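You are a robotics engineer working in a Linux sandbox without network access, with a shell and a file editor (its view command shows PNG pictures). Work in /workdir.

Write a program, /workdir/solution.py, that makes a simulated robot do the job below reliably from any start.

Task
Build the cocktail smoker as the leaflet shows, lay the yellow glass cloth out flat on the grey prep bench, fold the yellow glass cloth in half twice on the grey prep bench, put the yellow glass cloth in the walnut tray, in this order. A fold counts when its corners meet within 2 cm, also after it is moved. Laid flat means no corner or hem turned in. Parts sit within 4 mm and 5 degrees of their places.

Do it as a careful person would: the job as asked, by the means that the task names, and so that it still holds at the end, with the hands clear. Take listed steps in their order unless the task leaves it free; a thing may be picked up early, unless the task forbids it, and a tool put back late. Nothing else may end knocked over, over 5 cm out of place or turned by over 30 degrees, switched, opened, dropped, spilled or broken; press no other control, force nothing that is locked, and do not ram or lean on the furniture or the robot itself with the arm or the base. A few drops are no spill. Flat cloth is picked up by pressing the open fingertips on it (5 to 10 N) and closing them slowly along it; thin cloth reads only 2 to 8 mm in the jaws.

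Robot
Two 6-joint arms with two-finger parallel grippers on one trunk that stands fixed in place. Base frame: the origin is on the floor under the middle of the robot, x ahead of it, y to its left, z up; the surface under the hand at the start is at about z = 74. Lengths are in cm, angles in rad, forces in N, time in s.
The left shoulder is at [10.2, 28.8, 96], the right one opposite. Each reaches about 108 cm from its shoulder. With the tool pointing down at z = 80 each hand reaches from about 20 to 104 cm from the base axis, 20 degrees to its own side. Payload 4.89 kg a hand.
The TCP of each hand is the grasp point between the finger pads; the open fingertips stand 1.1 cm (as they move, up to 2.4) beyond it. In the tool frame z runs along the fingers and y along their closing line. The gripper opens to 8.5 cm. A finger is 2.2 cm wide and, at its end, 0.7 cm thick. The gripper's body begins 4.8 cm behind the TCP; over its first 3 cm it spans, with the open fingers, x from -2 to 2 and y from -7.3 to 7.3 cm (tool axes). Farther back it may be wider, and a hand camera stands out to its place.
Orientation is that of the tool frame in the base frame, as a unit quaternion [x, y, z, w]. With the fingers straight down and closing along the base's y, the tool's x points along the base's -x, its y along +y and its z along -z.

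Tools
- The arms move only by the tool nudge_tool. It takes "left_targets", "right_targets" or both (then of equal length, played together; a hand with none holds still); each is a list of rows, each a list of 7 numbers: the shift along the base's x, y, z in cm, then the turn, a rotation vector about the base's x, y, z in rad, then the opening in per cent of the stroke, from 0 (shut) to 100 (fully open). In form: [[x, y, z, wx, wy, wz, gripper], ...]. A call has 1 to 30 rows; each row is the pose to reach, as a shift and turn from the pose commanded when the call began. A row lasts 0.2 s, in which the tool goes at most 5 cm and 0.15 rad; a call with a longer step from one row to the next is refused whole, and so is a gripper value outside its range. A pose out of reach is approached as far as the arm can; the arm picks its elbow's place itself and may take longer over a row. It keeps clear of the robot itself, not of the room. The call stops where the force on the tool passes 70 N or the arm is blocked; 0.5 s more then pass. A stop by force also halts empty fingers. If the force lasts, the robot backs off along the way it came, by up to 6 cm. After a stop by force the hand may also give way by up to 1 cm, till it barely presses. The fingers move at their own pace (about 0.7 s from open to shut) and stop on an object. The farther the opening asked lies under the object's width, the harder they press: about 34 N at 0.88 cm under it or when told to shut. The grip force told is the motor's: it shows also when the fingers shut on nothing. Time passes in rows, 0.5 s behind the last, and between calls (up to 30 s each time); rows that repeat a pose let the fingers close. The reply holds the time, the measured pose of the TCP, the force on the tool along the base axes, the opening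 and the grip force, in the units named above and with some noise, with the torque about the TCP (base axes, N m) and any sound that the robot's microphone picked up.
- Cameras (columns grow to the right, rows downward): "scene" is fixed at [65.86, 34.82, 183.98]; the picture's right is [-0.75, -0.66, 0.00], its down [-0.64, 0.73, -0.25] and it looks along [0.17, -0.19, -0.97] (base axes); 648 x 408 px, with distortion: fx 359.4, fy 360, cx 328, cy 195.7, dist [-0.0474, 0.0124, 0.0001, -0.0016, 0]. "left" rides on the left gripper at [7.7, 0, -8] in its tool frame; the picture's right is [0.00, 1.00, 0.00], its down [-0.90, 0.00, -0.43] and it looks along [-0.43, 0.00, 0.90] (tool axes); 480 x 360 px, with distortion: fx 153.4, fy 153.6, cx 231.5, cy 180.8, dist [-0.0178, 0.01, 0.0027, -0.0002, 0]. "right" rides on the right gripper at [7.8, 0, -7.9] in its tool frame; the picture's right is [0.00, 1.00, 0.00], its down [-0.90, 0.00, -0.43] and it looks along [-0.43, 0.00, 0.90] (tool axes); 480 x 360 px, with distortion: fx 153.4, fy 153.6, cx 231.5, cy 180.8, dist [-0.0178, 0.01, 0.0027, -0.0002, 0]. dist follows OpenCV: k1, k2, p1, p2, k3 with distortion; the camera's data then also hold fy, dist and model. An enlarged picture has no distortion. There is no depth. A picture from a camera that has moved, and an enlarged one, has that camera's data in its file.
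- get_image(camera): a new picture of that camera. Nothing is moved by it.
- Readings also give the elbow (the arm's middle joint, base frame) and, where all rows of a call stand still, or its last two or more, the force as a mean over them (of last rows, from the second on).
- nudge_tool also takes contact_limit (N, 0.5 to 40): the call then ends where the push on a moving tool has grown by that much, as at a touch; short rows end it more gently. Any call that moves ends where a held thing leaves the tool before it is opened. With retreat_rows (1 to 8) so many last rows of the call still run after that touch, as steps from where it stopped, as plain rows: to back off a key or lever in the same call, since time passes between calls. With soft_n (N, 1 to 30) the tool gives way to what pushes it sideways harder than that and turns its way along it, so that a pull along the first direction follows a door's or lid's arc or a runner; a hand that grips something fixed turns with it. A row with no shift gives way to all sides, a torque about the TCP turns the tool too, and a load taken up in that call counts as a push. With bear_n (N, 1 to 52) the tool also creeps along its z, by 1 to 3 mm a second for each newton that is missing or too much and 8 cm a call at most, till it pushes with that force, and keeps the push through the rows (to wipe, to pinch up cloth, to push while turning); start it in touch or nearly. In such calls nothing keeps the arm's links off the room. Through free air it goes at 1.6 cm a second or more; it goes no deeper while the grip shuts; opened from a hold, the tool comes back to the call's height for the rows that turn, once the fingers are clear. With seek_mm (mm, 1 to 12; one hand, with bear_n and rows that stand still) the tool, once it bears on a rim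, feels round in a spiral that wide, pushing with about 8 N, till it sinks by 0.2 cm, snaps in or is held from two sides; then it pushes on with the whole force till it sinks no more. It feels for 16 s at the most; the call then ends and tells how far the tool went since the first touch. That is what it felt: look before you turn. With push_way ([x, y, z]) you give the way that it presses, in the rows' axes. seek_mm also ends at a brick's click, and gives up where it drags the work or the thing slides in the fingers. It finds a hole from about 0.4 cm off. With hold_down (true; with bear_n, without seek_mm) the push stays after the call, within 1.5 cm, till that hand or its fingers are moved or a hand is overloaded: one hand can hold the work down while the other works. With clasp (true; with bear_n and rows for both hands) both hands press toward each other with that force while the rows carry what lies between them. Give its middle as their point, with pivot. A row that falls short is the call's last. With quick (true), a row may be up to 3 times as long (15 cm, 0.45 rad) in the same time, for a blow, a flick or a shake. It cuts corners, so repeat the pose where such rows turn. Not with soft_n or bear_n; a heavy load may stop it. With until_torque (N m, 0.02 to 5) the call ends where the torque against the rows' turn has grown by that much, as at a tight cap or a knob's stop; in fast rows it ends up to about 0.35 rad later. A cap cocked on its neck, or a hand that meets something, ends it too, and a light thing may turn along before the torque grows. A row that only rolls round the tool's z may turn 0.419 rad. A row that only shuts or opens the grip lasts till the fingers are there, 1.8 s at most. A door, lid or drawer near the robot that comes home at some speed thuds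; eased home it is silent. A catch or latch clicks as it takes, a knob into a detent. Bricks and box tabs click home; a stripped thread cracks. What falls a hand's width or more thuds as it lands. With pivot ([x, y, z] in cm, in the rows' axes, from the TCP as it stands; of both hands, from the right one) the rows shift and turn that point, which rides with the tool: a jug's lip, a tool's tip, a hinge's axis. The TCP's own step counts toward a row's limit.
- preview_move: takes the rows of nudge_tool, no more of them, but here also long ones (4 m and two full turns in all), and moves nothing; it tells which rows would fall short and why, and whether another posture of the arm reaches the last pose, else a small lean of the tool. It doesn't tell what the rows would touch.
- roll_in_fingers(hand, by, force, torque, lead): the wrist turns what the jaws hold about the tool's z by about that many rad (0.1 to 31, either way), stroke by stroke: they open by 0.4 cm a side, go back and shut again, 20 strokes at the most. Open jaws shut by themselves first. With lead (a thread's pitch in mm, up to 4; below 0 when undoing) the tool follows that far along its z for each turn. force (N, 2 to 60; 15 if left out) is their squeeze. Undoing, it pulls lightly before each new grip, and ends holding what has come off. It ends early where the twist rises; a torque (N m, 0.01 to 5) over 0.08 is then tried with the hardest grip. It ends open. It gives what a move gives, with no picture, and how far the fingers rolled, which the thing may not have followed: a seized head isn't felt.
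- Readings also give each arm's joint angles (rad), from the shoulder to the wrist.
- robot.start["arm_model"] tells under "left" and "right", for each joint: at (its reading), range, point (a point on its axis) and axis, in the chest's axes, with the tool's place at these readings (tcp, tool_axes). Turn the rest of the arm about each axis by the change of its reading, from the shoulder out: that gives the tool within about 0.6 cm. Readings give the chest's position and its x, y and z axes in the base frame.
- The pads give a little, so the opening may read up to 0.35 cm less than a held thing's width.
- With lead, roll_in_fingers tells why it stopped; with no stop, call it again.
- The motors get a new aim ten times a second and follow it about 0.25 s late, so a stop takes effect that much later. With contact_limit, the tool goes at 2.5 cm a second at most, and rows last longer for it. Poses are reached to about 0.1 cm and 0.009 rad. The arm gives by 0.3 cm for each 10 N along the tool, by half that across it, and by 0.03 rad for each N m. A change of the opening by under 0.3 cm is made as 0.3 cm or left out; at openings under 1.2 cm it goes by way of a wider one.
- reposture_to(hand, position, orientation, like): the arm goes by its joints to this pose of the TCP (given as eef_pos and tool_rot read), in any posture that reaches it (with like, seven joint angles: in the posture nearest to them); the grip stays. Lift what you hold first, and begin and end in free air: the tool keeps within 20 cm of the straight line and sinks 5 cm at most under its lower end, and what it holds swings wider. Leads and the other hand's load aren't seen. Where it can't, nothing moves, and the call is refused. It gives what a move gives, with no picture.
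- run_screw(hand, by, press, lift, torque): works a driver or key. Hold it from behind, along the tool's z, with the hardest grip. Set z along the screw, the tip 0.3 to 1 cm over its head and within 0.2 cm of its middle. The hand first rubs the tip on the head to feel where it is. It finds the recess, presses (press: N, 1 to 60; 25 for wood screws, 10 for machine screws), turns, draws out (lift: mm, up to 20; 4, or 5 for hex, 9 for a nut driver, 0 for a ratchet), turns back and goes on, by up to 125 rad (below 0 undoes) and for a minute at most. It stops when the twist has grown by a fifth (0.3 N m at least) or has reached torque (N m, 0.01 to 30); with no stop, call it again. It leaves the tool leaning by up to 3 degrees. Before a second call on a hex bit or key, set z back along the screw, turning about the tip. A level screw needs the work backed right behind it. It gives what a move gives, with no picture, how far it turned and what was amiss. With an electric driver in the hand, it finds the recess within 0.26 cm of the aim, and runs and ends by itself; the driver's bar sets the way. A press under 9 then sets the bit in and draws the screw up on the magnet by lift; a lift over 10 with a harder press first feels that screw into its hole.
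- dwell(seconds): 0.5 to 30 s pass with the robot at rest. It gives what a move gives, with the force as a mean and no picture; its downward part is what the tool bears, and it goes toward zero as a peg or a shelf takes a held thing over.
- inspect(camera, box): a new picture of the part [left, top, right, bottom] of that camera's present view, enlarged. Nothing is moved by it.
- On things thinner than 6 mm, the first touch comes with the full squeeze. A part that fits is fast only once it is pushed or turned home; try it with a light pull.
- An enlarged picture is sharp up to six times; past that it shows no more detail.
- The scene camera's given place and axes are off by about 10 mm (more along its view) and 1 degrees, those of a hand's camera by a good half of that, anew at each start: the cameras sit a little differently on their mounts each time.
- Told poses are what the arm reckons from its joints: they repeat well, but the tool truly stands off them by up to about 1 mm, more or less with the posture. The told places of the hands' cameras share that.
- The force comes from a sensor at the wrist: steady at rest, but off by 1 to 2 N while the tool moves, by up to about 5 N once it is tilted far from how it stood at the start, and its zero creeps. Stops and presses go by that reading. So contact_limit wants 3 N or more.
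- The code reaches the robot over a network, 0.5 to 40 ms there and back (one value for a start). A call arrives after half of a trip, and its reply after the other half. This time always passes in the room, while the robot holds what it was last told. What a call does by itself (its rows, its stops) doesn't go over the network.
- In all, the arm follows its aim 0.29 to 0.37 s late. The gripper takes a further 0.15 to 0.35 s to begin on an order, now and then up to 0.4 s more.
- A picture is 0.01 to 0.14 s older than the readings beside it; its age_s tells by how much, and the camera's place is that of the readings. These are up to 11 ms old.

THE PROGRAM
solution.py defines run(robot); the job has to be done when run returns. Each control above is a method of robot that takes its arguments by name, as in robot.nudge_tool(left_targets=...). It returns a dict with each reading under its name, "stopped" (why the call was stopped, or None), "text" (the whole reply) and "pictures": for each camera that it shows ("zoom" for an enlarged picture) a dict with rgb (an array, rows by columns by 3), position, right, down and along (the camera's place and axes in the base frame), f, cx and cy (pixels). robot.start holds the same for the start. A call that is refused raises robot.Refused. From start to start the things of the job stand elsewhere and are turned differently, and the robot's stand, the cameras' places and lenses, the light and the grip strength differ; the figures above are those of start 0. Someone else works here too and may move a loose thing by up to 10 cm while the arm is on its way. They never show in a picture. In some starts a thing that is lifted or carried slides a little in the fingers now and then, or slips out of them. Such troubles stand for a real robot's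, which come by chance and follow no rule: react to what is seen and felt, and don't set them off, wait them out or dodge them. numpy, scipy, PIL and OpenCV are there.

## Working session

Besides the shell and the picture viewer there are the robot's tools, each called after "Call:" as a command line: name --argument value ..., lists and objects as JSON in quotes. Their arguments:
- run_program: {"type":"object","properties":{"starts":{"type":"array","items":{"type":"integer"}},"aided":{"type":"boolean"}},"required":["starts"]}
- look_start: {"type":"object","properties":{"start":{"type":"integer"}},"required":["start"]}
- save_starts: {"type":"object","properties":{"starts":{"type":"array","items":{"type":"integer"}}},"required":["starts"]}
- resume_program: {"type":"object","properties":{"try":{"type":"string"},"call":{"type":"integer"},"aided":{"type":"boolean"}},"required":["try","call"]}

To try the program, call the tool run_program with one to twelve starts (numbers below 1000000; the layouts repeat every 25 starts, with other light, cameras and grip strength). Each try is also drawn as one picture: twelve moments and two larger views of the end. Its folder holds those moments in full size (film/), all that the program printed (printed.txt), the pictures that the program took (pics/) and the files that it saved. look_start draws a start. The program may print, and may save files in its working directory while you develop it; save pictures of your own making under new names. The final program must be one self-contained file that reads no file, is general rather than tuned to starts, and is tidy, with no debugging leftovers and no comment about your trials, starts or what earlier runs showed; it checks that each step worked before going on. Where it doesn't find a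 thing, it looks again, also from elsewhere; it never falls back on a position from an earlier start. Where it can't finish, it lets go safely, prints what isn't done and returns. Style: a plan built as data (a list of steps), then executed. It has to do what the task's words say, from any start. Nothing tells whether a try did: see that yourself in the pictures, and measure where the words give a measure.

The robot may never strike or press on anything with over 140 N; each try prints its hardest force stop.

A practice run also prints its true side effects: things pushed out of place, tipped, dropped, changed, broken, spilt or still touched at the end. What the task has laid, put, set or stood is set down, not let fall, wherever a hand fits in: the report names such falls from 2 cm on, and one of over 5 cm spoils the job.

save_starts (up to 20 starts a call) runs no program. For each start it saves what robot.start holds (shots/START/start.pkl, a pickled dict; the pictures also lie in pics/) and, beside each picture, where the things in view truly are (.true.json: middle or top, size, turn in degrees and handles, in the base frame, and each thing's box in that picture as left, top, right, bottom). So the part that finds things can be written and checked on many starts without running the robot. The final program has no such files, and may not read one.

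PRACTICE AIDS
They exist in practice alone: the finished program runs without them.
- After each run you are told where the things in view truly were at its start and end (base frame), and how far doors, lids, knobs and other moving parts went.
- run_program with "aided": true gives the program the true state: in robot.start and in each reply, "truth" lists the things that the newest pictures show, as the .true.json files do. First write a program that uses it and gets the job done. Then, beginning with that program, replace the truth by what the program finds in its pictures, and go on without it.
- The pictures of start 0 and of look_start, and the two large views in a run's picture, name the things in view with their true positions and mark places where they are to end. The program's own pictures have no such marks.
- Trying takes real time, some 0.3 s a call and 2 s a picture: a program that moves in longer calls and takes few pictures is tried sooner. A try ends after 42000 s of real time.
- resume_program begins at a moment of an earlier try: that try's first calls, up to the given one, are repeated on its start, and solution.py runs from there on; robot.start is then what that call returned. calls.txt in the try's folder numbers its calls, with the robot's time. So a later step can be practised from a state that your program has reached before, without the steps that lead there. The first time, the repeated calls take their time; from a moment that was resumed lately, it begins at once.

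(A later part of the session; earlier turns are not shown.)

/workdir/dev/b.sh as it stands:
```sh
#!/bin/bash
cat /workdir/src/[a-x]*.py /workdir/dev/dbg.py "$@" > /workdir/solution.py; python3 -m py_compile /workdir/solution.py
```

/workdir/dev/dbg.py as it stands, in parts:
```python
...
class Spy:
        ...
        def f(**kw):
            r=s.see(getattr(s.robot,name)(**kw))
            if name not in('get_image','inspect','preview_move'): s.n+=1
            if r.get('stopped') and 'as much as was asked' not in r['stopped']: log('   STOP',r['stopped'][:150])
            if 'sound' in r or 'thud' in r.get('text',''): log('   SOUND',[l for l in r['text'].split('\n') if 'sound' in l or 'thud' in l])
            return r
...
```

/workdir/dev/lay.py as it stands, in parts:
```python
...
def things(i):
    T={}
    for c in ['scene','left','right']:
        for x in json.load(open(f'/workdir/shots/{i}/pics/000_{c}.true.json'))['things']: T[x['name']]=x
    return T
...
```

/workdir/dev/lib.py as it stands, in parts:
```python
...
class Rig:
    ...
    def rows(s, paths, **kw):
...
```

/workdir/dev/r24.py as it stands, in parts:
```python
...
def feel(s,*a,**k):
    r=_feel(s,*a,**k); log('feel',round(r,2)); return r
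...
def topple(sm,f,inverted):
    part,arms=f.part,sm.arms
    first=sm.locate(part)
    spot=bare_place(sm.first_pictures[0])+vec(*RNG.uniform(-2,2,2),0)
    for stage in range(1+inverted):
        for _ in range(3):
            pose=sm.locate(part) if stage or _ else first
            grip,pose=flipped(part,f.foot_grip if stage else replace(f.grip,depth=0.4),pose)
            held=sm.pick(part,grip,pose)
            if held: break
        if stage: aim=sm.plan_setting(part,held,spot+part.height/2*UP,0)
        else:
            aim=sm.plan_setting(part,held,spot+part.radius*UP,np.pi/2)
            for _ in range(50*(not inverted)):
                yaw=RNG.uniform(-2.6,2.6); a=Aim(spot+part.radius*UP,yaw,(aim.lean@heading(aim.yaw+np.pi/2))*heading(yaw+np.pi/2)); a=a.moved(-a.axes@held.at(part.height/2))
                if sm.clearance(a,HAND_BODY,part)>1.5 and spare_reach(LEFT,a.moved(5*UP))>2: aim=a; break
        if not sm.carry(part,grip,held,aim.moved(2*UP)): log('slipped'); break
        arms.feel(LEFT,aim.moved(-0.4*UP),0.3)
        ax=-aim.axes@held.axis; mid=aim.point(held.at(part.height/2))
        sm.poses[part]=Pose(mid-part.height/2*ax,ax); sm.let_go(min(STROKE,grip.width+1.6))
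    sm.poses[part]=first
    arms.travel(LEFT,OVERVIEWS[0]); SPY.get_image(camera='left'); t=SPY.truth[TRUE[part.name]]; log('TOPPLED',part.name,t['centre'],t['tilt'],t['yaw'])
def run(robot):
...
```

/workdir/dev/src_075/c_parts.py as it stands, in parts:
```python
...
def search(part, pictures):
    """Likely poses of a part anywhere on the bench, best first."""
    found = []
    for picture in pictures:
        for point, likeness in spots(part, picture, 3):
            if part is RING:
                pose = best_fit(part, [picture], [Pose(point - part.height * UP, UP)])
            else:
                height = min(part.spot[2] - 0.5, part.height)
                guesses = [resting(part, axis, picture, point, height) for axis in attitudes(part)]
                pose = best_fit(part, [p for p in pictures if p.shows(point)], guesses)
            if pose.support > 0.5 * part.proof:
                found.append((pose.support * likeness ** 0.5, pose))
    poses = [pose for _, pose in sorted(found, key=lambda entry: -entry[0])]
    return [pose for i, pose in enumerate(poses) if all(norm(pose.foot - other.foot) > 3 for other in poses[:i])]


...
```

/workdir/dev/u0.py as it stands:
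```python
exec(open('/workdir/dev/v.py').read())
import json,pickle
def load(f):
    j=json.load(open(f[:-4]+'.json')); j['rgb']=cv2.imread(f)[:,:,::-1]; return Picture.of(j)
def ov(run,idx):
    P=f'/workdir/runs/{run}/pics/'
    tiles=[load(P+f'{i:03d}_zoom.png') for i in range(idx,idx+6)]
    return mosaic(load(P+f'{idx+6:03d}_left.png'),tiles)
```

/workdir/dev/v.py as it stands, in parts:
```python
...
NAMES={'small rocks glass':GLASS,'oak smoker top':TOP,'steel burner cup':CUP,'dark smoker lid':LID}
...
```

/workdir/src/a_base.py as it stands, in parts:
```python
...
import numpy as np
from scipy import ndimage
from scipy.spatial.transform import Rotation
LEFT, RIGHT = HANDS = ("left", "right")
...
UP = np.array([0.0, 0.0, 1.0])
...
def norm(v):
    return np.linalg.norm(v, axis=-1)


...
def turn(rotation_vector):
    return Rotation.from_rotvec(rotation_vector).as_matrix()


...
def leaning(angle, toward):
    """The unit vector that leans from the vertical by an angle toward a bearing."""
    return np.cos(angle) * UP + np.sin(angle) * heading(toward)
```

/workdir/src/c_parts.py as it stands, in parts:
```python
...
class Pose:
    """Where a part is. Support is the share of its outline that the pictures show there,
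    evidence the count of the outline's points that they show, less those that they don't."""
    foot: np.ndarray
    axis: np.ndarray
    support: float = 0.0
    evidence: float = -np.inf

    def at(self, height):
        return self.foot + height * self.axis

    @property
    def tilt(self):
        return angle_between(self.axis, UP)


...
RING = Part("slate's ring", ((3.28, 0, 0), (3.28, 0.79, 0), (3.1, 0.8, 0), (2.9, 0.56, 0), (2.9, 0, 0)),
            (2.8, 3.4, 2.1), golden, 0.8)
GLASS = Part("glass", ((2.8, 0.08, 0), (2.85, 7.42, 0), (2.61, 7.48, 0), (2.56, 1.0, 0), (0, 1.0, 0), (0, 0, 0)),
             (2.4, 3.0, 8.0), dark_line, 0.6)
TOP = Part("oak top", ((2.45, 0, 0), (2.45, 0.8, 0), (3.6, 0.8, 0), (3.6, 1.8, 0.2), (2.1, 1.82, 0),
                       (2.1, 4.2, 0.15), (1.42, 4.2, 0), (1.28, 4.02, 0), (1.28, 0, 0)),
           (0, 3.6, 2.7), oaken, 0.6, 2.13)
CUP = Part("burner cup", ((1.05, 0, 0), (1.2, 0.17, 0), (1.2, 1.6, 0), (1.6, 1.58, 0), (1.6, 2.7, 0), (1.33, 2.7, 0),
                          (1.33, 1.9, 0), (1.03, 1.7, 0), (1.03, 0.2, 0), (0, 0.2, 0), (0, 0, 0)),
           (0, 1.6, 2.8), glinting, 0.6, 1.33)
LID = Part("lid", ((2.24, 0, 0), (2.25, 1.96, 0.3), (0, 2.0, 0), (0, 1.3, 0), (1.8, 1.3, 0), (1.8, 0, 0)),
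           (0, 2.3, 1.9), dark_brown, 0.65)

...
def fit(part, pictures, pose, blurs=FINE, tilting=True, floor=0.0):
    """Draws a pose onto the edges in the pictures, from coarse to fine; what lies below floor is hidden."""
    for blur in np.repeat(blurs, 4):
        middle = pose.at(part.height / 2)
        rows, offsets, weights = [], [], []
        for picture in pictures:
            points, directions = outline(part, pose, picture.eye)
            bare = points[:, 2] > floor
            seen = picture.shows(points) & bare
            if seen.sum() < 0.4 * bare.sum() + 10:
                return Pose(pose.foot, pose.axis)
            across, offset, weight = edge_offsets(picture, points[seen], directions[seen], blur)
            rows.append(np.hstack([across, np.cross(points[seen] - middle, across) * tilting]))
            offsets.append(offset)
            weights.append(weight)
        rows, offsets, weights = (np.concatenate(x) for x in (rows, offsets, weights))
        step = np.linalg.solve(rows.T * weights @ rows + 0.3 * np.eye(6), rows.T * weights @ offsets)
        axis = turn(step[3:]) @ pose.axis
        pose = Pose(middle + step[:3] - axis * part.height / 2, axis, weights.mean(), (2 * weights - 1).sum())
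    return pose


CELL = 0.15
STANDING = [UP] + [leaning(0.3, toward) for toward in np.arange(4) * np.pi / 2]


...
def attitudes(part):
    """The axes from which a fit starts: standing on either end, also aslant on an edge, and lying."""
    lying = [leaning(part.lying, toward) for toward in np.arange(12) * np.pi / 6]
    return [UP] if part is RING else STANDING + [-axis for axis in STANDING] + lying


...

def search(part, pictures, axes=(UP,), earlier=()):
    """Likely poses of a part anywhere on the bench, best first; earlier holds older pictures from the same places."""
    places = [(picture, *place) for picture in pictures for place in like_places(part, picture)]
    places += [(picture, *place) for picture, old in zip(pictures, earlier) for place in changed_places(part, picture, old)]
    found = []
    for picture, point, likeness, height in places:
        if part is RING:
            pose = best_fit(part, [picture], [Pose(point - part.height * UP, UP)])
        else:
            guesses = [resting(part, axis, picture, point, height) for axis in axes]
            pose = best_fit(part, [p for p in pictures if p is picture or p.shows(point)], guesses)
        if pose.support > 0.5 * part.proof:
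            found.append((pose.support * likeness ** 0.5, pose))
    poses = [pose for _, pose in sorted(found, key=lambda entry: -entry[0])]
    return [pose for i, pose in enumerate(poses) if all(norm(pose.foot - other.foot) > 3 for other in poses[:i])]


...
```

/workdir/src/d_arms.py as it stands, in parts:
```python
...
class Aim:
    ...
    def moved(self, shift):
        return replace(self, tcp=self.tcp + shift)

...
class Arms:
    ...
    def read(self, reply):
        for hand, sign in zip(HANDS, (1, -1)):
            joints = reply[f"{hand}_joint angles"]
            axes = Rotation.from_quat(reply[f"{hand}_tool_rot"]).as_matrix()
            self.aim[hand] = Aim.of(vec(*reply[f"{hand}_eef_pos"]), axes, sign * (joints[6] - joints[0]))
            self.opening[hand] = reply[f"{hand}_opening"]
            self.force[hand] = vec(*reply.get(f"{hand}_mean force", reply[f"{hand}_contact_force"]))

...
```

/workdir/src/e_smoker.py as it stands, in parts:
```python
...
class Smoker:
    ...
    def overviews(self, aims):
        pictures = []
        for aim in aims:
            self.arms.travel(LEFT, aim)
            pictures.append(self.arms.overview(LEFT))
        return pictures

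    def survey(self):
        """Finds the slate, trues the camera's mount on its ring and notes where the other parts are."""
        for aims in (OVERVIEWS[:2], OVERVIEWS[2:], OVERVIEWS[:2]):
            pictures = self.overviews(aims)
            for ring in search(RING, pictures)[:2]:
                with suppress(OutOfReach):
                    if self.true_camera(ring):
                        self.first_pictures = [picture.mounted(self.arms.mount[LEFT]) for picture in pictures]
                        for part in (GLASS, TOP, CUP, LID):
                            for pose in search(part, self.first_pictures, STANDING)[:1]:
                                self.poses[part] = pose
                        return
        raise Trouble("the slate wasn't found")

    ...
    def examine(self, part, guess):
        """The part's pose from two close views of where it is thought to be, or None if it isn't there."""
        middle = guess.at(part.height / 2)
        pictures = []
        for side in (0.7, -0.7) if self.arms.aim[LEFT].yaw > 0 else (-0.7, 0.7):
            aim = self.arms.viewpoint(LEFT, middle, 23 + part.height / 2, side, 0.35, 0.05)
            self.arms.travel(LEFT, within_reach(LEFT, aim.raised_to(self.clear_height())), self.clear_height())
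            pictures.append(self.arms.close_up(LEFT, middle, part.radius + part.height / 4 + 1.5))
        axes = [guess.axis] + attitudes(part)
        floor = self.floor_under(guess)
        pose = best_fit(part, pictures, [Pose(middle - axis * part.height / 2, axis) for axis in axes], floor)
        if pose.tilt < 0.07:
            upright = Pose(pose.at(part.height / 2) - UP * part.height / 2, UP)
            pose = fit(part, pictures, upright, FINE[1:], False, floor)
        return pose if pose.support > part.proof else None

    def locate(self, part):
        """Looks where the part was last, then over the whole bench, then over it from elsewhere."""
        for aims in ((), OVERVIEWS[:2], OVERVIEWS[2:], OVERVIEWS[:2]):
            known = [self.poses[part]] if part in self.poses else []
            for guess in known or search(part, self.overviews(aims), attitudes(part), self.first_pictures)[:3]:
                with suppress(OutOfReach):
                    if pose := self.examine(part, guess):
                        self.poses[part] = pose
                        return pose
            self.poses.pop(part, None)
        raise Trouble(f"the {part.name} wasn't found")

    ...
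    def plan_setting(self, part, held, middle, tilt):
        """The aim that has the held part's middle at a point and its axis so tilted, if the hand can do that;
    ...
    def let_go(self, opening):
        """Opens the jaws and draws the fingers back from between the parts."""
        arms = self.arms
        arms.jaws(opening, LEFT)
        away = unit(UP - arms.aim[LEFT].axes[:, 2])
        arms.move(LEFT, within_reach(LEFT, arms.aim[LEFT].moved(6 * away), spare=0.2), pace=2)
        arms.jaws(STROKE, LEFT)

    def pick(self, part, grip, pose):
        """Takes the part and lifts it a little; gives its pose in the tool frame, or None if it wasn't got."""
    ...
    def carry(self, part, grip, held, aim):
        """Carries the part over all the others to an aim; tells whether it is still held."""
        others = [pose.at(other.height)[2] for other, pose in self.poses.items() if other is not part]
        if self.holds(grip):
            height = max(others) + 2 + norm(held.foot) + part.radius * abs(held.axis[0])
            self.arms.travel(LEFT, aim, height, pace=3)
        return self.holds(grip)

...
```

View /workdir/view/a.png

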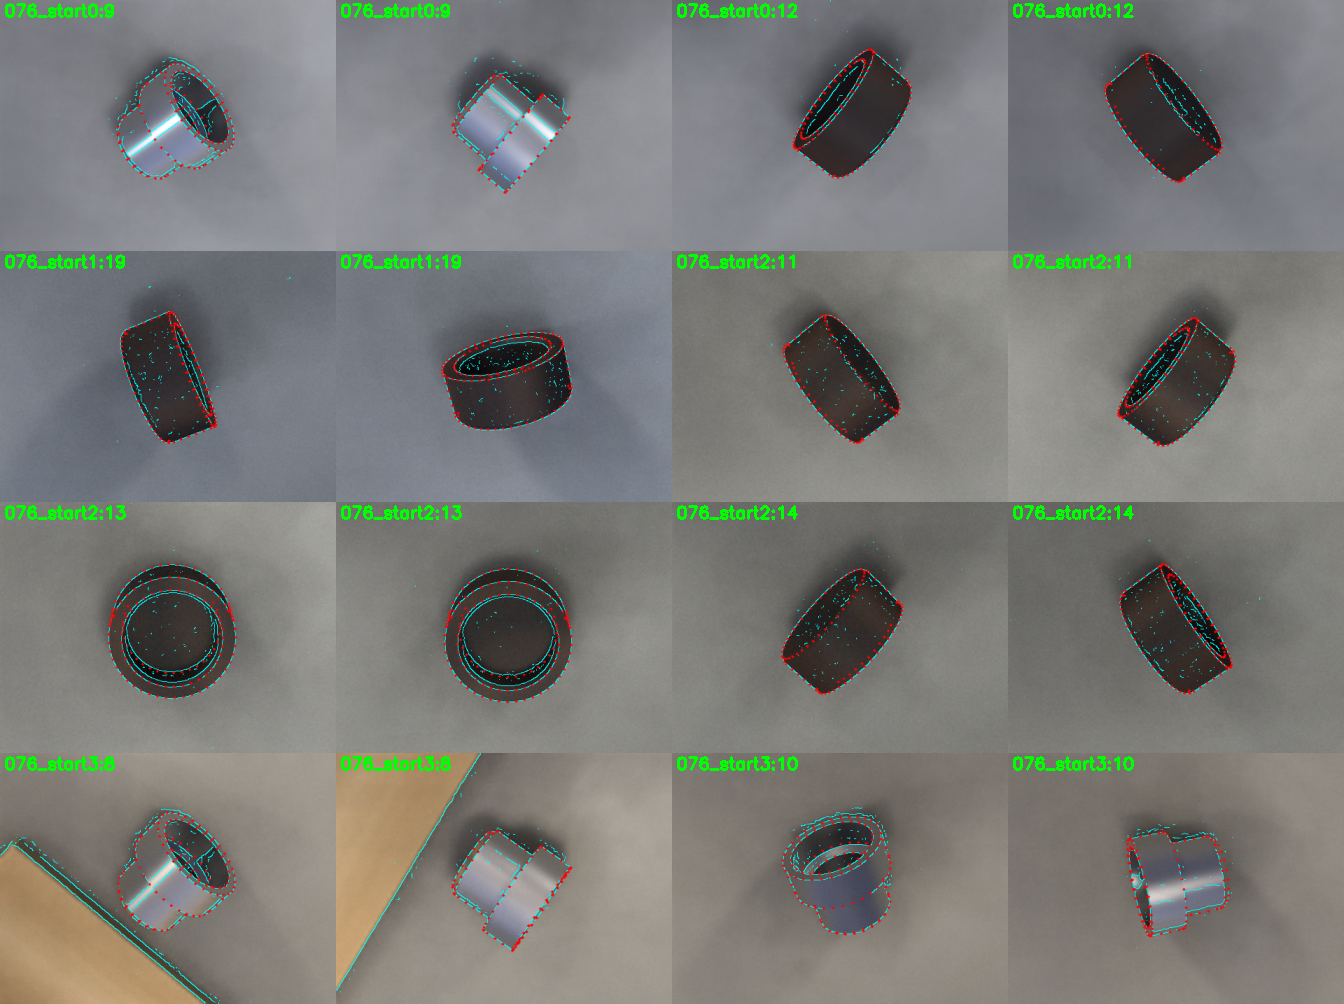

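```bash
cd /workdir; python3 - <<'E'
def sub(f,a,b,n=1):
    s=open(f).read(); assert s.count(a)>=1,(f,a); open(f,'w').write(s.replace(a,b,n))
C,E='src/c_parts.py','src/e_smoker.py'
sub(C,'''Support is the share of its outline that the pictures show there,
    evidence the count of the outline's points that they show, less those that they don't."""''','''Support is the share of its outline that the pictures show there, in the direction in
    which they show least; evidence counts the outline's points that are shown against those that are not."""''')
sub(C,'''        step = np.linalg.solve(rows.T * weights @ rows + 0.3 * np.eye(6), rows.T * weights @ offsets)
        axis = turn(step[3:]) @ pose.axis
        pose = Pose(middle + step[:3] - axis * part.height / 2, axis, weights.mean(), (2 * weights - 1).sum())
    return pose''','''        step = np.linalg.solve(rows.T * weights @ rows + 0.3 * np.eye(6), rows.T * weights @ offsets)
        axis = turn(step[3:]) @ pose.axis
        pose = Pose(middle + step[:3] - axis * part.height / 2, axis)
    across, even = rows[:, :3], 0.03 * len(rows) * np.eye(3)
    support = linalg.eigvalsh(across.T * weights @ across + weights.mean() * even, across.T @ across + even)[0]
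    return replace(pose, support=support, evidence=len(rows) * (2 * support - 1))''')
sub('src/a_base.py','from scipy import ndimage','from scipy import linalg, ndimage')
sub(C,'golden, 0.8)','golden, 0.75)'); sub(C,'dark_line, 0.6)','dark_line, 0.55)'); sub(C,'oaken, 0.6,','oaken, 0.55,'); sub(C,'glinting, 0.6,','glinting, 0.52,')
sub(C,'''(0, 1.3, 0), (1.8, 1.3, 0), (1.8, 0, 0)),
           (0, 2.3, 1.9), dark_brown, 0.65)''','''(0, 1.3, 0), (1.66, 1.3, 0), (1.66, 0.2, 0),
                   (1.82, 0, 0)),
           (0, 2.3, 1.9), dark_brown, 0.52)''')
sub(C,'''STANDING = [UP] + [leaning(0.3, toward) for toward in np.arange(4) * np.pi / 2]
''','')
sub(C,'''    lying = [leaning(part.lying, toward) for toward in np.arange(12) * np.pi / 6]
    return [UP] if part is RING else STANDING + [-axis for axis in STANDING] + lying''','''    standing = [UP] + [leaning(0.3, toward) for toward in np.arange(4) * np.pi / 2]
    lying = [leaning(part.lying, toward) for toward in np.arange(12) * np.pi / 6]
    return [UP] if part is RING else standing + [-axis for axis in standing] + lying''')
sub(C,'pictures, axes=(UP,), earlier','pictures, earlier'); sub(C,'for axis in axes]','for axis in attitudes(part)]')
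sub(E,'self.first_pictures, STANDING)','self.first_pictures)'); sub(E,'self.overviews(aims), attitudes(part), ','self.overviews(aims), ')
E
python3 dev/u3.py '076*' | awk '{print $2,$3,$4,$5,$6,$7,$8}' | grep -v BAD | sort | uniq | awk '{printf "%s | ",$0} END{print ""}' | cut -c1-3000; python3 dev/u3.py '076*' | grep BAD | cut -c1-70 | head -30
cat > dev/u4.py <<'E'
exec(open('/workdir/dev/u0.py').read())
from lay import things
import os,re
def one(run):
    s=int(run.split('start')[1]); T=things(s%25)
    fs=sorted(glob.glob(f'/workdir/runs/{run}/pics/*_left.png'))
    idx=[int(os.path.basename(f)[:3])-6 for f in fs if int(os.path.basename(f)[:3])>6][:2]
    ps=[ov(run,i) for i in idx]; out=[]
    r=search(RING,ps)[0]; out.append(f"ring {r.support:.2f} {norm(r.foot[:2]-T['serving slate']['centre'][:2]):.1f}")
    for n,part in NAMES.items():
        r=search(part,ps)
        if n not in T: out.append(f'{part.name} ? {r[0].support:.2f}'); continue
        e=[norm((p.at(part.height/2)-T[n]['centre'])[:2]) for p in r]
        out.append(f"{part.name} {r[0].support:.2f} t{np.degrees(r[0].tilt):.0f}/{T[n]['tilt']} e{e[0]:.1f}{' !!!' if e[0]>1.5 else ''}" if r else part.name+' NONE !!!')
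    return run+' '+' | '.join(out)
if __name__=='__main__':
    from multiprocessing import Pool
    with Pool(2) as p:
        for l in p.imap(one,[os.path.basename(r) for pat in sys.argv[1:] for r in sorted(glob.glob('/workdir/runs/'+pat))]): print(l,flush=True)
E
OMP_NUM_THREADS=1 timeout 560 python3 dev/u4.py '074_*' '067_*'
```

```text
burner cup OK tilt 0/0 s0.68 e82 | burner cup OK tilt 0/0 s0.71 e94 | burner cup OK tilt 0/0 s0.71 e96 | burner cup OK tilt 0/0 s0.72 e95 | burner cup OK tilt 0/0 s0.80 e152 | burner cup OK tilt 0/0 s0.80 e153 | burner cup OK tilt 0/0 s0.80 e155 | burner cup OK tilt 0/0 s0.80 e156 | burner cup OK tilt 0/0 s0.81 e158 | burner cup OK tilt 0/0 s0.82 e161 | burner cup OK tilt 0/0 s0.82 e162 | burner cup OK tilt 74/74 s0.66 e73 | burner cup OK tilt 74/74 s0.67 e70 | burner cup OK tilt 76/76 s0.67 e78 | glass OK tilt 0/0 s0.80 e194 w0.79 | glass OK tilt 0/0 s0.81 e203 w0.81 | glass OK tilt 0/0 s0.84 e221 w0.83 | glass OK tilt 0/0 s0.84 e222 w0.84 | glass OK tilt 0/0 s0.84 e226 w0.84 | glass OK tilt 0/0 s0.85 e231 w0.85 | glass OK tilt 0/0 s0.89 e256 w0.89 | glass OK tilt 0/0 s0.90 e261 w0.90 | glass OK tilt 0/0 s0.90 e263 w0.90 | glass OK tilt 0/0 s0.90 e264 w0.90 | glass OK tilt 14/14 s0.83 e210 w0.83 | glass OK tilt 19/20 s0.86 e220 w0.86 | lid OK tilt 1/0 s0.81 e100 w0.81 | lid OK tilt 1/0 s0.83 e106 w0.83 | lid OK tilt 1/0 s0.87 e117 w0.86 | lid OK tilt 1/0 s0.88 e120 w0.88 | lid OK tilt 180/180 s0.87 e247 w0.87 | lid OK tilt 2/0 s0.76 e54 w0.76 | lid OK tilt 2/0 s0.80 e62 w0.80 | lid OK tilt 2/0 s0.81 e63 w0.82 | lid OK tilt 90/90 s0.57 e34 w0.57 | lid OK tilt 90/90 s0.60 e49 w0.60 | lid OK tilt 90/90 s0.66 e77 w0.66 | lid OK tilt 91/90 s0.64 e85 w0.64 | oak top OK tilt 0/0 s0.77 e273 | oak top OK tilt 0/0 s0.77 e274 | oak top OK tilt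 0/0 s0.78 e283 | oak top OK tilt 0/0 s0.79 e293 | oak top OK tilt 0/0 s0.80 e302 | oak top OK tilt 0/0 s0.80 e310 | oak top OK tilt 0/0 s0.81 e312 | oak top OK tilt 0/0 s0.81 e314 | oak top OK tilt 0/0 s0.82 e309 | oak top OK tilt 0/0 s0.82 e314 | oak top OK tilt 0/0 s0.82 e322 | oak top OK tilt 0/0 s0.82 e326 | oak top OK tilt 0/0 s0.84 e332 | 
076_start0:8 burner cup BAD tilt 76/74 s0.00 e-194 w0.00 err 16.88
076_start0:13 lid BAD tilt 7/180 s0.02 e-151 w0.02 err 21.52
076_start0:14 lid BAD tilt 15/180 s0.01 e-153 w0.02 err 21.69
076_start0:15 lid BAD tilt 13/180 s0.02 e-153 w0.02 err 22.02
076_start0:16 lid BAD tilt 12/180 s0.02 e-152 w0.02 err 22.16
076_start0:17 lid BAD tilt 14/180 s0.01 e-153 w0.02 err 21.53
076_start0:18 lid BAD tilt 23/180 s0.02 e-128 w0.02 err 21.68
076_start0:19 lid BAD tilt 15/180 s0.02 e-150 w0.02 err 21.58
076_start0:20 lid BAD tilt 15/180 s0.02 e-152 w0.02 err 21.70
076_start0:21 lid BAD tilt 17/180 s0.01 e-152 w0.01 err 20.90
076_start1:11 lid BAD tilt 11/90 s0.02 e-151 w0.02 err 24.30
076_start1:12 lid BAD tilt 15/90 s0.03 e-150 w0.03 err 23.96
076_start1:13 lid BAD tilt 14/90 s0.02 e-151 w0.02 err 23.38
076_start1:14 lid BAD tilt 26/90 s0.02 e-153 w0.02 err 23.93
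076_start1:15 lid BAD tilt 36/90 s0.01 e-161 w0.01 err 22.40
076_start1:16 lid BAD tilt 16/90 s0.02 e-152 w0.02 err 23.06
076_start1:17 lid BAD tilt 41/90 s0.01 e-160 w0.01 err 22.22
076_start1:18 lid BAD tilt 21/90 s0.01 e-138 w0.02 err 22.76
076_start2:10 lid BAD tilt 14/90 s0.02 e-152 w0.02 err 2.56
076_start2:12 lid BAD tilt 19/180 s0.01 e-142 w0.01 err 27.12
076_start3:3 oak top BAD tilt 98/0 s0.09 e-386 w0.09 err 6.67
076_start3:9 burner cup BAD tilt 82/74 s0.00 e-202 w0.00 err 12.34
074_start1001 ring 0.88 0.8 | glass 0.86 t1/0 e0.7 | oak top 0.77 t1/0 e0.9 | burner cup 0.63 t4/0 e0.9 | lid 0.96 t1/0 e0.8
074_start1002 ring 0.89 0.5 | glass 0.77 t14/14 e0.6 | oak top 0.71 t1/0 e0.7 | burner cup 0.80 t2/0 e0.6 | lid 0.93 t2/0 e0.6
074_start1003 ring 0.93 0.4 | glass 0.74 t19/20 e0.4 | oak top 0.75 t1/0 e0.3 | burner cup 0.40 t77/76 e0.4 | lid 0.95 t2/0 e0.4
074_start1004 ring 0.88 0.8 | glass 0.85 t0/0 e0.9 | oak top 0.75 t17/17 e0.8 | burner cup 0.73 t9/0 e0.8 | lid 0.90 t18/18 e0.8
074_start1005 ring 0.87 0.9 | glass 0.84 t1/0 e1.0 | oak top 0.70 t20/19 e1.0 | burner cup 0.71 t14/0 e1.0 | lid 0.91 t2/0 e1.0
074_start1008 ring 0.90 0.6 | glass 0.77 t0/0 e0.4 | oak top 0.73 t0/0 e0.5 | burner cup 0.70 t8/0 e0.4 | lid 0.95 t3/0 e0.5
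074_start1010 ring 0.97 0.3 | glass 0.91 t1/0 e0.3 | oak top 0.78 t0/0 e0.2 | burner cup 0.76 t2/0 e0.3 | lid 0.96 t1/0 e0.2
074_start1014 ring 0.98 0.5 | glass 0.85 t1/0 e0.4 | oak top 0.75 t0/0 e0.4 | burner cup 0.76 t2/0 e0.5 | lid 0.97 t3/0 e0.4
074_start1016 ring 0.92 0.5 | glass 0.80 t1/0 e0.3 | oak top 0.72 t1/0 e0.3 | burner cup 0.65 t4/0 e0.3 | lid 0.97 t3/0 e0.3
074_start1020 ring 0.91 0.8 | glass 0.86 t1/0 e0.7 | oak top 0.75 t17/17 e0.8 | burner cup 0.72 t3/0 e0.7 | lid 0.95 t20/21 e0.8
067_start0 ring 0.87 0.9 | glass 0.79 t1/0 e0.6 | oak top 0.69 t2/0 e0.6 | burner cup 0.49 t24/0 e0.2 | lid 0.90 t2/0 e0.7
067_start12 ring 0.91 0.3 | glass 0.82 t1/0 e0.2 | oak top 0.73 t1/0 e0.4 | burner cup 0.42 t75/76 e0.2 | lid 0.93 t1/0 e0.2
067_start17 ring 0.91 1.0 | glass 0.80 t2/0 e1.1 | oak top 0.76 t1/0 e1.0 | burner cup 0.64 t4/0 e0.9 | lid 0.97 t21/21 e0.9
067_start19 ring 0.92 0.8 | glass 0.79 t1/0 e1.1 | oak top 0.67 t2/0 e1.1 | burner cup 0.62 t3/0 e1.0 | lid 0.82 t3/0 e0.8
067_start21 ring 0.90 1.2 | glass 0.90 t1/0 e1.2 | oak top 0.78 t1/0 e1.3 | burner cup 0.57 t27/0 e1.6 !!! | lid 0.97 t1/0 e1.3
067_start23 ring 0.87 0.7 | glass 0.82 t0/0 e0.5 | oak top 0.64 t1/0 e0.4 | burner cup 0.69 t9/0 e0.5 | lid 0.81 t14/17 e0.6
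067_start24 ring 0.88 0.5 | glass 0.76 t1/0 e0.7 | oak top 0.79 t1/0 e0.7 | burner cup 0.39 t85/74 e0.4 | lid 0.89 t1/0 e0.6
067_start3 ring 0.88 0.5 | glass 0.77 t19/20 e0.8 | oak top 0.72 t0/0 e0.8 | burner cup 0.37 t78/76 e0.8 | lid 0.95 t3/0 e0.7
067_start6 ring 0.91 0.5 | glass 0.89 t16/17 e0.6 | oak top 0.70 t1/0 e0.5 | burner cup 0.71 t3/0 e0.5 | lid 0.91 t1/0 e0.5
067_start9 ring 0.89 0.4 | glass 0.72 t1/0 e0.7 | oak top 0.69 t16/15 e0.1 | burner cup 0.58 t5/0 e0.5 | lid 0.70 t12/18 e0.4
```

```bash
cd /workdir; head -12 runs/076_start1/log.txt | cut -c1-130; python3 - <<'E'
s=open('/workdir/dev/r24.py').read()
s=s.replace("    for stage in range(1+inverted):","""    if part is GLASS:
        held=sm.pick(part,f.grip,first); aim=sm.plan_setting(part,held,spot+part.height/2*UP,0); sm.carry(part,f.grip,held,aim.moved(2*UP)); arms.feel(LEFT,aim.moved(-0.4*UP),0.3)
        sm.poses[part]=Pose(spot,UP); sm.let_go(7.5)
    for stage in range(1+inverted):""").replace("if stage or _ else first","if stage or _ or part is GLASS else first")
open('/workdir/dev/r24.py','w').write(s)
E
echo '{"topple":{"4":"l-i-","5":"li--","6":"ll--","7":"-li-","8":"i--i","9":"l--l"}}' > dev/par.json; dev/b.sh dev/r24.py
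```

```text
[  51 #10] fit     glass        [85.71 58.84 77.71] t0 s0.83 err [ 0.01  0.04 -0.09] tilt 0 215.07
[  51 #10] plan_grasp (array([85.7, 58.8, 77.5]), 0.0, 0.0)
[  56 #12] stays glass True
[  59 #13] feel 0.01
[  59 #13] stays glass True
[  63 #15] pick True 6.12
[  63 #15] plan_setting None
[  63 #15] TOPPLE FAILED AttributeError("'NoneType' object has no attribute 'lean'")
[  68 #17] feel 0.43
[  79 #22] fit     glass        [85.83 58.9  77.75] t0 s0.84 err [ 0.03 -0.   -0.05] tilt 0 223.76
[  79 #22] plan_grasp (array([85.8, 58.9, 79.7]), 0.0, 0.0)
[  84 #24] stays glass True
```

Call:
run_program --starts '[4,5,6,7,8,9]' --aided true

```text
start 4: the program ran to its end; ended at 556 s after 291 calls; force stops 0; side effects: none; picture: runs/077_start4/film.png
truly, at the start (base frame, cm): serving slate middle [65.4, 30.4, 75.1], turned 33.0 degrees; small rocks glass middle [93.4, 38.5, 78.7], turned 74.0 degrees; oak smoker top middle [96.1, 25.8, 76.7], turned 45.0 degrees; steel burner cup middle [82.5, 40.6, 76.2], turned 174.0 degrees; dark smoker lid middle [77.6, 27.8, 75.6], turned -9.0 degrees; yellow glass cloth middle [81.9, -1.3, 76.0], its own corners [[84.1, -10.0, 74.1], [72.7, -2.2, 74.4], [70.1, -5.6, 74.4], [95.0, 2.1, 74.1]], 34% lying open; grey prep bench top [96.8, 2.3, 74.0], turned -90.0 degrees; cloth tray top [77.4, -28.6, 74.6], turned -82.0 degrees; walnut tray middle [77.4, -28.6, 75.3], turned -82.0 degrees; smoker board middle [87.1, 35.7, 74.4], turned -96.0 degrees
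truly, at the end (base frame, cm): serving slate middle [65.4, 30.4, 75.1], turned 33.0 degrees; small rocks glass middle [65.4, 30.5, 79.2], turned 96.0 degrees; oak smoker top middle [65.4, 30.6, 84.2], turned 59.0 degrees; steel burner cup middle [65.4, 30.6, 86.1], turned 169.0 degrees; dark smoker lid middle [65.5, 30.6, 87.3], turned -9.0 degrees; yellow glass cloth middle [81.9, -1.3, 76.0], its own corners [[84.1, -10.0, 74.1], [72.7, -2.2, 74.4], [70.1, -5.6, 74.4], [95.0, 2.1, 74.1]], 34% lying open; grey prep bench top [96.8, 2.3, 74.0], turned -90.0 degrees; cloth tray top [77.4, -28.6, 74.6], turned -82.0 degrees; smoker board middle [87.1, 35.7, 74.4], turned -96.0 degrees; walnut tray middle [77.4, -28.6, 75.3], turned -82.0 degrees; small white bowl middle [65.3, -62.2, 75.4], turned 180.0 degrees

start 5: the program ran to its end; ended at 345 s after 190 calls; force stops 0; side effects: none; picture: runs/077_start5/film.png
truly, at the start (base frame, cm): serving slate middle [66.8, 45.9, 75.1], turned -16.0 degrees; small rocks glass middle [88.9, 48.5, 78.7], turned -53.0 degrees; oak smoker top middle [95.8, 37.4, 76.7], turned -62.0 degrees; steel burner cup middle [79.6, 45.6, 76.2], turned -107.0 degrees; dark smoker lid middle [85.6, 35.7, 75.9], turned 155.0 degrees; yellow glass cloth middle [81.9, 8.7, 76.0], its own corners [[84.1, 0.0, 74.1], [72.7, 7.8, 74.4], [70.1, 4.4, 74.4], [95.0, 12.1, 74.1]], 34% lying open; grey prep bench top [96.8, 12.3, 74.0], turned -90.0 degrees; cloth tray top [74.5, -30.6, 74.6], turned -93.0 degrees
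truly, at the end (base frame, cm): serving slate middle [66.8, 45.9, 75.1], turned -16.0 degrees; small rocks glass middle [73.8, 65.1, 76.9], turned -153.0 degrees; oak smoker top middle [95.8, 37.4, 76.7], turned -62.0 degrees; steel burner cup middle [79.6, 45.6, 76.2], turned -107.0 degrees; dark smoker lid middle [85.6, 35.7, 75.9], turned 155.0 degrees; yellow glass cloth middle [81.9, 8.7, 76.0], its own corners [[84.1, 0.0, 74.1], [72.7, 7.8, 74.4], [70.1, 4.4, 74.4], [95.0, 12.1, 74.1]], 34% lying open; grey prep bench top [96.8, 12.3, 74.0], turned -90.0 degrees; cloth tray top [74.5, -30.6, 74.6], turned -93.0 degrees; smoker board middle [86.0, 43.8, 74.4], turned -93.0 degrees; small white bowl middle [65.3, -52.2, 75.4], turned 180.0 degrees; walnut tray middle [74.5, -30.6, 75.3], turned -93.0 degrees; cedar block middle [78.3, -59.2, 78.9], turned -90.0 degrees
TROUBLE Trouble("the glass doesn't sit on the slate's ring")

start 6: the program ran to its end; ended at 334 s after 192 calls; force stops 0; side effects: none; picture: runs/077_start6/film.png
truly, at the start (base frame, cm): serving slate middle [65.1, 29.4, 75.1], turned 158.0 degrees; small rocks glass middle [94.0, 46.1, 78.4], turned 126.0 degrees; oak smoker top middle [90.8, 28.7, 77.0], turned -131.0 degrees; steel burner cup middle [82.8, 42.3, 76.2], turned 160.0 degrees; dark smoker lid middle [79.0, 29.3, 75.9], turned 24.0 degrees; yellow glass cloth middle [81.9, -1.3, 76.0], its own corners [[84.1, -10.0, 74.1], [72.7, -2.2, 74.4], [70.1, -5.6, 74.4], [95.0, 2.1, 74.1]], 34% lying open; grey prep bench top [96.8, 2.3, 74.0], turned -90.0 degrees; cloth tray top [76.7, -34.6, 74.6], turned -86.0 degrees; walnut tray middle [76.7, -34.6, 75.3], turned -86.0 degrees; smoker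 board middle [84.8, 36.4, 74.4], turned -99.0 degrees
truly, at the end (base frame, cm): serving slate middle [65.1, 29.4, 75.1], turned 158.0 degrees; small rocks glass middle [65.1, 29.3, 79.2], turned 81.0 degrees; oak smoker top middle [65.2, 29.3, 84.2], turned -133.0 degrees; steel burner cup middle [65.2, 29.2, 86.1], turned 161.0 degrees; dark smoker lid middle [65.1, 29.1, 87.3], turned 54.0 degrees; yellow glass cloth middle [81.9, -1.3, 76.0], its own corners [[84.1, -10.0, 74.1], [72.7, -2.2, 74.4], [70.1, -5.6, 74.4], [95.0, 2.1, 74.1]], 34% lying open; grey prep bench top [96.8, 2.3, 74.0], turned -90.0 degrees; cloth tray top [76.7, -34.6, 74.6], turned -86.0 degrees; smoker board middle [84.8, 36.4, 74.4], turned -99.0 degrees; walnut tray middle [76.7, -34.6, 75.3], turned -86.0 degrees; small white bowl middle [65.3, -62.2, 75.4], turned 180.0 degrees

start 7: the program ran to its end; ended at 423 s after 224 calls; force stops 0; side effects: none; picture: runs/077_start7/film.png
truly, at the start (base frame, cm): serving slate middle [66.4, 44.5, 75.1], turned 89.0 degrees; small rocks glass middle [89.0, 63.5, 77.8], turned -42.0 degrees; oak smoker top middle [96.2, 39.5, 77.0], turned 148.0 degrees; steel burner cup middle [84.3, 52.6, 76.2], turned 171.0 degrees; dark smoker lid middle [80.2, 40.8, 75.9], turned 170.0 degrees; yellow glass cloth middle [81.9, 13.7, 76.0], its own corners [[84.1, 5.0, 74.1], [72.7, 12.8, 74.4], [70.1, 9.4, 74.4], [95.0, 17.1, 74.1]], 34% lying open; grey prep bench top [96.8, 17.3, 74.0], turned -90.0 degrees; cloth tray top [75.3, -16.5, 74.6], turned -96.0 degrees; walnut tray middle [75.3, -16.5, 75.3], turned -96.0 degrees; smoker board middle [88.5, 47.4, 74.4], turned -99.0 degrees
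truly, at the end (base frame, cm): serving slate middle [66.4, 44.5, 75.1], turned 89.0 degrees; small rocks glass middle [66.4, 44.5, 79.2], turned -124.0 degrees; oak smoker top middle [66.4, 44.5, 84.2], turned 149.0 degrees; steel burner cup middle [66.4, 44.5, 86.1], turned -155.0 degrees; dark smoker lid middle [66.3, 44.5, 87.3], turned 156.0 degrees; yellow glass cloth middle [81.9, 13.7, 76.0], its own corners [[84.1, 5.0, 74.1], [72.7, 12.8, 74.4], [70.1, 9.4, 74.4], [95.0, 17.1, 74.1]], 34% lying open; grey prep bench top [96.8, 17.3, 74.0], turned -90.0 degrees; cloth tray top [75.3, -16.5, 74.6], turned -96.0 degrees; small white bowl middle [65.3, -47.2, 75.4], turned 180.0 degrees; smoker board middle [88.5, 47.4, 74.4], turned -99.0 degrees; cedar block middle [78.3, -54.2, 78.9], turned -90.0 degrees; walnut tray middle [75.3, -16.5, 75.3], turned -96.0 degrees

start 8: the program ran to its end; ended at 420 s after 242 calls; force stops 0; side effects: none; picture: runs/077_start8/film.png
truly, at the start (base frame, cm): serving slate middle [66.8, 35.5, 75.1], turned 20.0 degrees; small rocks glass middle [95.2, 54.0, 77.8], turned 26.0 degrees; oak smoker top middle [95.3, 35.2, 77.0], turned -61.0 degrees; steel burner cup middle [82.1, 46.2, 76.2], turned 39.0 degrees; dark smoker lid middle [82.3, 31.8, 75.9], turned 37.0 degrees; yellow glass cloth middle [81.9, 3.7, 76.0], its own corners [[84.1, -5.0, 74.1], [72.7, 2.8, 74.4], [70.1, -0.6, 74.4], [95.0, 7.1, 74.1]], 34% lying open; grey prep bench top [96.8, 7.3, 74.0], turned -90.0 degrees; cloth tray top [78.0, -30.0, 74.6], turned -97.0 degrees; walnut tray middle [78.0, -30.0, 75.3], turned -97.0 degrees
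truly, at the end (base frame, cm): serving slate middle [66.8, 35.5, 75.1], turned 20.0 degrees; small rocks glass middle [66.8, 35.5, 79.2], turned 25.0 degrees; oak smoker top middle [66.9, 35.5, 84.2], turned -65.0 degrees; steel burner cup middle [66.8, 35.5, 86.1], turned 46.0 degrees; dark smoker lid middle [66.7, 35.5, 87.3], turned -84.0 degrees; yellow glass cloth middle [81.9, 3.7, 76.0], its own corners [[84.1, -5.0, 74.1], [72.7, 2.8, 74.4], [70.1, -0.6, 74.4], [95.0, 7.1, 74.1]], 34% lying open; grey prep bench top [96.8, 7.3, 74.0], turned -90.0 degrees; cloth tray top [78.0, -30.0, 74.6], turned -97.0 degrees; smoker board middle [88.1, 37.7, 74.4], turned -86.0 degrees; walnut tray middle [78.0, -30.0, 75.3], turned -97.0 degrees; small white bowl middle [65.3, -57.2, 75.4], turned 180.0 degrees; cedar block middle [78.3, -64.2, 78.9], turned -90.0 degrees

start 9: the program ran to its end; ended at 381 s after 208 calls; force stops 0; side effects: none; picture: runs/077_start9/film.png
truly, at the start (base frame, cm): serving slate middle [71.8, 42.8, 75.1], turned -59.0 degrees; small rocks glass middle [94.7, 63.1, 77.8], turned -27.0 degrees; oak smoker top middle [95.9, 38.7, 76.6], turned 148.0 degrees; steel burner cup middle [86.5, 59.1, 76.2], turned 89.0 degrees; dark smoker lid middle [85.5, 39.4, 75.7], turned -90.0 degrees; yellow glass cloth middle [86.9, 13.8, 76.0], its own corners [[89.1, 5.0, 74.1], [77.7, 12.9, 74.4], [75.1, 9.4, 74.4], [100.0, 17.2, 74.1]], 34% lying open; grey prep bench top [101.8, 17.3, 74.0], turned -90.0 degrees; cloth tray top [80.0, -20.4, 74.6], turned -89.0 degrees; walnut tray middle [80.0, -20.4, 75.3], turned -89.0 degrees
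truly, at the end (base frame, cm): serving slate middle [71.8, 42.8, 75.1], turned -59.0 degrees; small rocks glass middle [71.8, 42.8, 79.2], turned -27.0 degrees; oak smoker top middle [71.9, 42.8, 84.2], turned -154.0 degrees; steel burner cup middle [71.9, 42.8, 86.1], turned 88.0 degrees; dark smoker lid middle [72.0, 42.8, 87.3], turned -165.0 degrees; yellow glass cloth middle [86.9, 13.8, 76.0], its own corners [[89.1, 5.0, 74.1], [77.7, 12.9, 74.4], [75.1, 9.4, 74.4], [100.0, 17.2, 74.1]], 34% lying open; grey prep bench top [101.8, 17.3, 74.0], turned -90.0 degrees; cloth tray top [80.0, -20.4, 74.6], turned -89.0 degrees; small white bowl middle [70.3, -47.2, 75.4], turned 180.0 degrees; smoker board middle [91.8, 49.8, 74.4], turned -90.0 degrees; walnut tray middle [80.0, -20.4, 75.3], turned -89.0 degrees; cedar block middle [83.3, -54.2, 78.9], turned -90.0 degrees
```

```bash
cd /workdir; for s in 4 5 6 7 8 9; do echo == $s; grep -v -E "stays .* True" runs/077_start$s/log.txt | cut -c1-118 | awk '/TOPPLED/{f=1} /ADDED/{f=0} f||/FAILED|STOP|SOUND|SMOKER|slipped/' | head -44; done
```

```text
== 4
[ 201 #52] TOPPLED glass [74.6, 55.2, 76.9] 89 -128.0
[ 208 #54] fit     glass        [92.14 38.67 78.12] t100 s0.03 err [ 17.54 -16.53   1.22] tilt 89 -175.82
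[ 240 #58] fit     glass        [74.41 55.3  76.92] t88 s0.56 err [-0.19  0.1   0.02] tilt 89 28.85
[ 240 #58] plan_grasp (array([73.2, 56.2, 77.6]), -0.67, -0.41)
[ 250 #61] feel 0.05
[ 253 #63] pick True 5.73
[ 253 #63] plan_setting (array([64.9, 30.1, 80.7]), -2.5, 1.11)
[ 264 #67] feel 0.61
[ 279 #73] fit     glass        [65.39 30.58 79.12] t0 s0.89 err [-0.01  0.08 -0.08] tilt 0 254.22
[ 398 #115] TOPPLED burner cup [71.4, 55.8, 75.4] 179 166.0
[ 405 #117] fit     burner cup   [82.53 40.72 76.23] t75 s0.00 err [ 11.13 -15.08   0.83] tilt 179 -186.0
[ 440 #121] fit     burner cup   [71.38 55.82 75.31] t180 s0.79 err [-0.02  0.02 -0.09] tilt 179 128.16
[ 440 #121] plan_grasp (array([70.2, 55.8, 77.8]), -0.0, -0.62)
[ 449 #124] feel 0.03
[ 452 #126] pick True 2.37
[ 452 #126] plan_setting (array([73. , 57.9, 76.8]), 1.57, 0.95)
[ 461 #128] feel 0.36
[ 475 #134] fit     burner cup   [72.75 55.99 75.47] t75 s0.66 err [-0.05 -0.01 -0.03] tilt 74 73.32
[ 475 #134] plan_grasp (array([72.7, 55. , 77.1]), 1.53, -0.18)
[ 486 #137] feel 0.05
[ 489 #139] pick True 3.17
[ 489 #139] plan_setting (array([64.4, 31.2, 87.4]), 2.58, 1.12)
[ 500 #143] feel 1.26
[ 514 #149] fit     burner cup   [65.39 30.64 86.07] t0 s0.69 err [-0.01  0.04 -0.03] tilt 0 84.97
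[ 555 #166] SMOKER [0.  0.1 4.1]/0 [0.  0.2 9.1]/0 [ 0.   0.2 11. ]/0 [ 0.1  0.2 12.2]/0
== 5
[ 126 #33] TOPPLED glass [73.8, 65.1, 76.9] 89 -153.0
[ 132 #35] fit     glass        [89.52 48.4  78.34] t115 s0.10 err [ 15.72 -16.7    1.44] tilt 89 -138.72
[ 165 #39] fit     glass        [73.86 64.99 76.7 ] t85 s0.65 err [ 0.06 -0.11 -0.2 ] tilt 89 68.21
[ 165 #39] plan_grasp (array([74.5, 63.7, 77.4]), 2.02, -0.37)
[ 174 #42] feel 0.03
[ 174 #42] stays glass False
[ 178 #45] pick False 8.53
[ 187 #48] fit     glass        [73.88 64.95 76.53] t85 s0.67 err [ 0.08 -0.15 -0.37] tilt 89 75.35
[ 187 #48] plan_grasp (array([74.5, 63.6, 77.2]), 2.01, -0.37)
[ 199 #51] feel 0.05
[ 199 #51] stays glass False
[ 202 #54] pick False 8.53
[ 211 #57] fit     glass        [73.88 64.97 76.65] t85 s0.67 err [ 0.08 -0.13 -0.25] tilt 89 77.17
[ 211 #57] plan_grasp (array([74.5, 63.6, 77.4]), 2.01, -0.36)
[ 223 #60] feel 0.02
[ 223 #60] stays glass False
[ 227 #63] pick False 8.53
[ 236 #66] fit     glass        [73.87 64.98 76.68] t85 s0.67 err [ 0.07 -0.12 -0.22] tilt 89 73.18
[ 236 #66] plan_grasp (array([74.5, 63.6, 77.4]), 2.01, -0.36)
[ 247 #69] feel 0.07
[ 247 #69] stays glass False
[ 251 #72] pick False 8.53
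[ 260 #75] fit     glass        [73.87 64.91 76.66] t95 s0.71 err [ 0.07 -0.19 -0.24] tilt 89 92.07
[ 260 #75] plan_grasp (array([73.2, 66.3, 77.1]), -1.12, -0.54)
[ 265 #77] stays glass False
[ 269 #80] pick False 8.53
[ 276 #83] fit     glass        [73.85 64.94 76.73] t95 s0.69 err [ 0.05 -0.16 -0.17] tilt 89 84.72
[ 276 #83] plan_grasp (array([73.1, 66.4, 77.2]), -1.11, -0.54)
[ 284 #85] stays glass False
[ 288 #88] pick False 8.53
[ 295 #91] fit     glass        [73.88 64.93 76.69] t95 s0.68 err [ 0.08 -0.17 -0.21] tilt 89 81.06
[ 295 #91] plan_grasp (array([73.2, 66.4, 77.1]), -1.12, -0.54)
[ 303 #93] stays glass False
[ 306 #96] pick False 8.53
[ 314 #99] fit     glass        [73.86 64.93 76.68] t95 s0.70 err [ 0.06 -0.17 -0.22] tilt 89 86.02
[ 314 #99] plan_grasp (array([73.2, 66.4, 77.1]), -1.12, -0.54)
[ 321 #101] stays glass False
[ 325 #104] pick False 8.53
[ 333 #107] fit     glass        [73.85 64.92 76.75] t95 s0.67 err [ 0.05 -0.18 -0.15] tilt 89 72.0
[ 333 #107] plan_grasp (array([73.1, 66.3, 77.2]), -1.11, -0.54)
[ 340 #109] stays glass False
[ 344 #112] pick False 8.53
[ 345 #113] Traceback (most recent call last):
  File "solution.py", line 1699, in run
== 6
[ 144 #44] TOPPLE FAILED AttributeError("'NoneType' object has no attribute 'axis'")
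[ 206 #69]    STOP stopped in row 4 (left hand): the held thing left the tool; the commanded pose is now the measured 
[ 206 #69] slipped
[ 208 #70] TOPPLED oak top [91.1, 28.7, 77.0] 0 -132.0
[ 215 #72] fit     oak top      [91.07 28.62 76.99] t0 s0.81 err [-0.03 -0.08 -0.01] tilt 0 312.32
[ 215 #72] plan_grasp (array([91.1, 28.6, 79.3]), 0.0, 0.0)
[ 225 #75] feel 0.02
[ 228 #77] pick True 4.09
[ 228 #77] plan_setting (array([65.1, 29.3, 86.5]), 0.0, 0.0)
[ 238 #81] feel 0.37
[ 249 #87] fit     oak top      [65.13 29.19 84.19] t0 s0.85 err [-0.07 -0.11 -0.01] tilt 0 341.78
[ 332 #121] SMOKER [ 0.  -0.1  4.1]/0 [ 0.1 -0.1  9.1]/0 [ 0.1 -0.2 11. ]/0 [ 0.  -0.3 12.2]/0
== 7
[  83 #16]    STOP stopped in row 8 (left hand): the held thing left the tool; the commanded pose is now the measured 
[ 184 #46]    STOP stopped in row 4 (left hand): the held thing left the tool; the commanded pose is now the measured 
[ 184 #46] slipped
[ 187 #47] TOPPLED oak top [97.8, 38.9, 76.6] 16 148.0
[ 194 #49] fit     oak top      [97.53 38.9  75.4 ] t171 s0.26 err [-0.27  0.   -1.2 ] tilt 16 -220.54
[ 234 #53] fit     oak top      [97.75 38.92 76.75] t16 s0.68 err [-0.05  0.02  0.15] tilt 16 173.34
[ 234 #53] plan_grasp (array([97.9, 38.9, 79. ]), -0.16, -0.15)
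[ 244 #56] feel 0.05
[ 247 #58] pick True 4.16
[ 247 #58] plan_setting (array([65.8, 44.6, 86.4]), -0.16, -0.42)
[ 257 #62] feel 0.47
[ 269 #68] fit     oak top      [66.36 44.49 84.23] t0 s0.82 err [-0.04 -0.01  0.03] tilt 0 310.66
[ 326 #87] TOPPLE FAILED AttributeError("'NoneType' object has no attribute 'moved'")
[ 422 #126] SMOKER [0.  0.  4.1]/0 [0.  0.  9.1]/0 [ 0.  0. 11.]/0 [-0.1  0.  12.2]/0
== 8
[  77 #15] TOPPLE FAILED AttributeError("'NoneType' object has no attribute 'axis'")
[ 240 #76]    STOP stopped in row 6 (left hand): the held thing left the tool; the commanded pose is now the measured 
[ 240 #76]    SOUND ['heard: thud']
[ 338 #106]    STOP stopped in row 7 (left hand): the held thing left the tool; the commanded pose is now the measured
[ 338 #106]    SOUND ['heard: thud']
[ 338 #106] slipped
[ 341 #107] TOPPLED lid [77.1, 31.1, 75.0] 0 51.0
[ 348 #109] fit     lid          [81.31 30.59 73.78] t83 s0.42 err [ 4.21 -0.51 -1.22] tilt 0 -41.96
[ 378 #113] fit     lid          [76.99 31.2  75.13] t1 s0.95 err [-0.11  0.1   0.13] tilt 0 143.54
[ 378 #113] plan_grasp (array([77. , 31.2, 76.6]), 2.36, 0.0)
[ 391 #117] feel 0.06
[ 395 #119] pick True 4.49
[ 395 #119] plan_setting (array([66.7, 35.6, 89.3]), 0.0, -0.0)
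[ 407 #123] feel 0.41
[ 419 #129] fit     lid          [66.66 35.56 87.37] t3 s0.87 err [-0.04  0.06  0.07] tilt 0 74.82
[ 419 #129] SMOKER [0.  0.  4.1]/0 [0.1 0.  9.1]/0 [ 0.  0. 11.]/0 [-0.1  0.  12.2]/0
== 9
[ 151 #44] TOPPLE FAILED AttributeError("'NoneType' object has no attribute 'axis'")
[ 337 #116] TOPPLE FAILED AttributeError("'NoneType' object has no attribute 'axis'")
[ 380 #133] SMOKER [0.  0.  4.1]/0 [0.1 0.  9.1]/0 [ 0.1  0.  11. ]/0 [ 0.2  0.  12.2]/0
```

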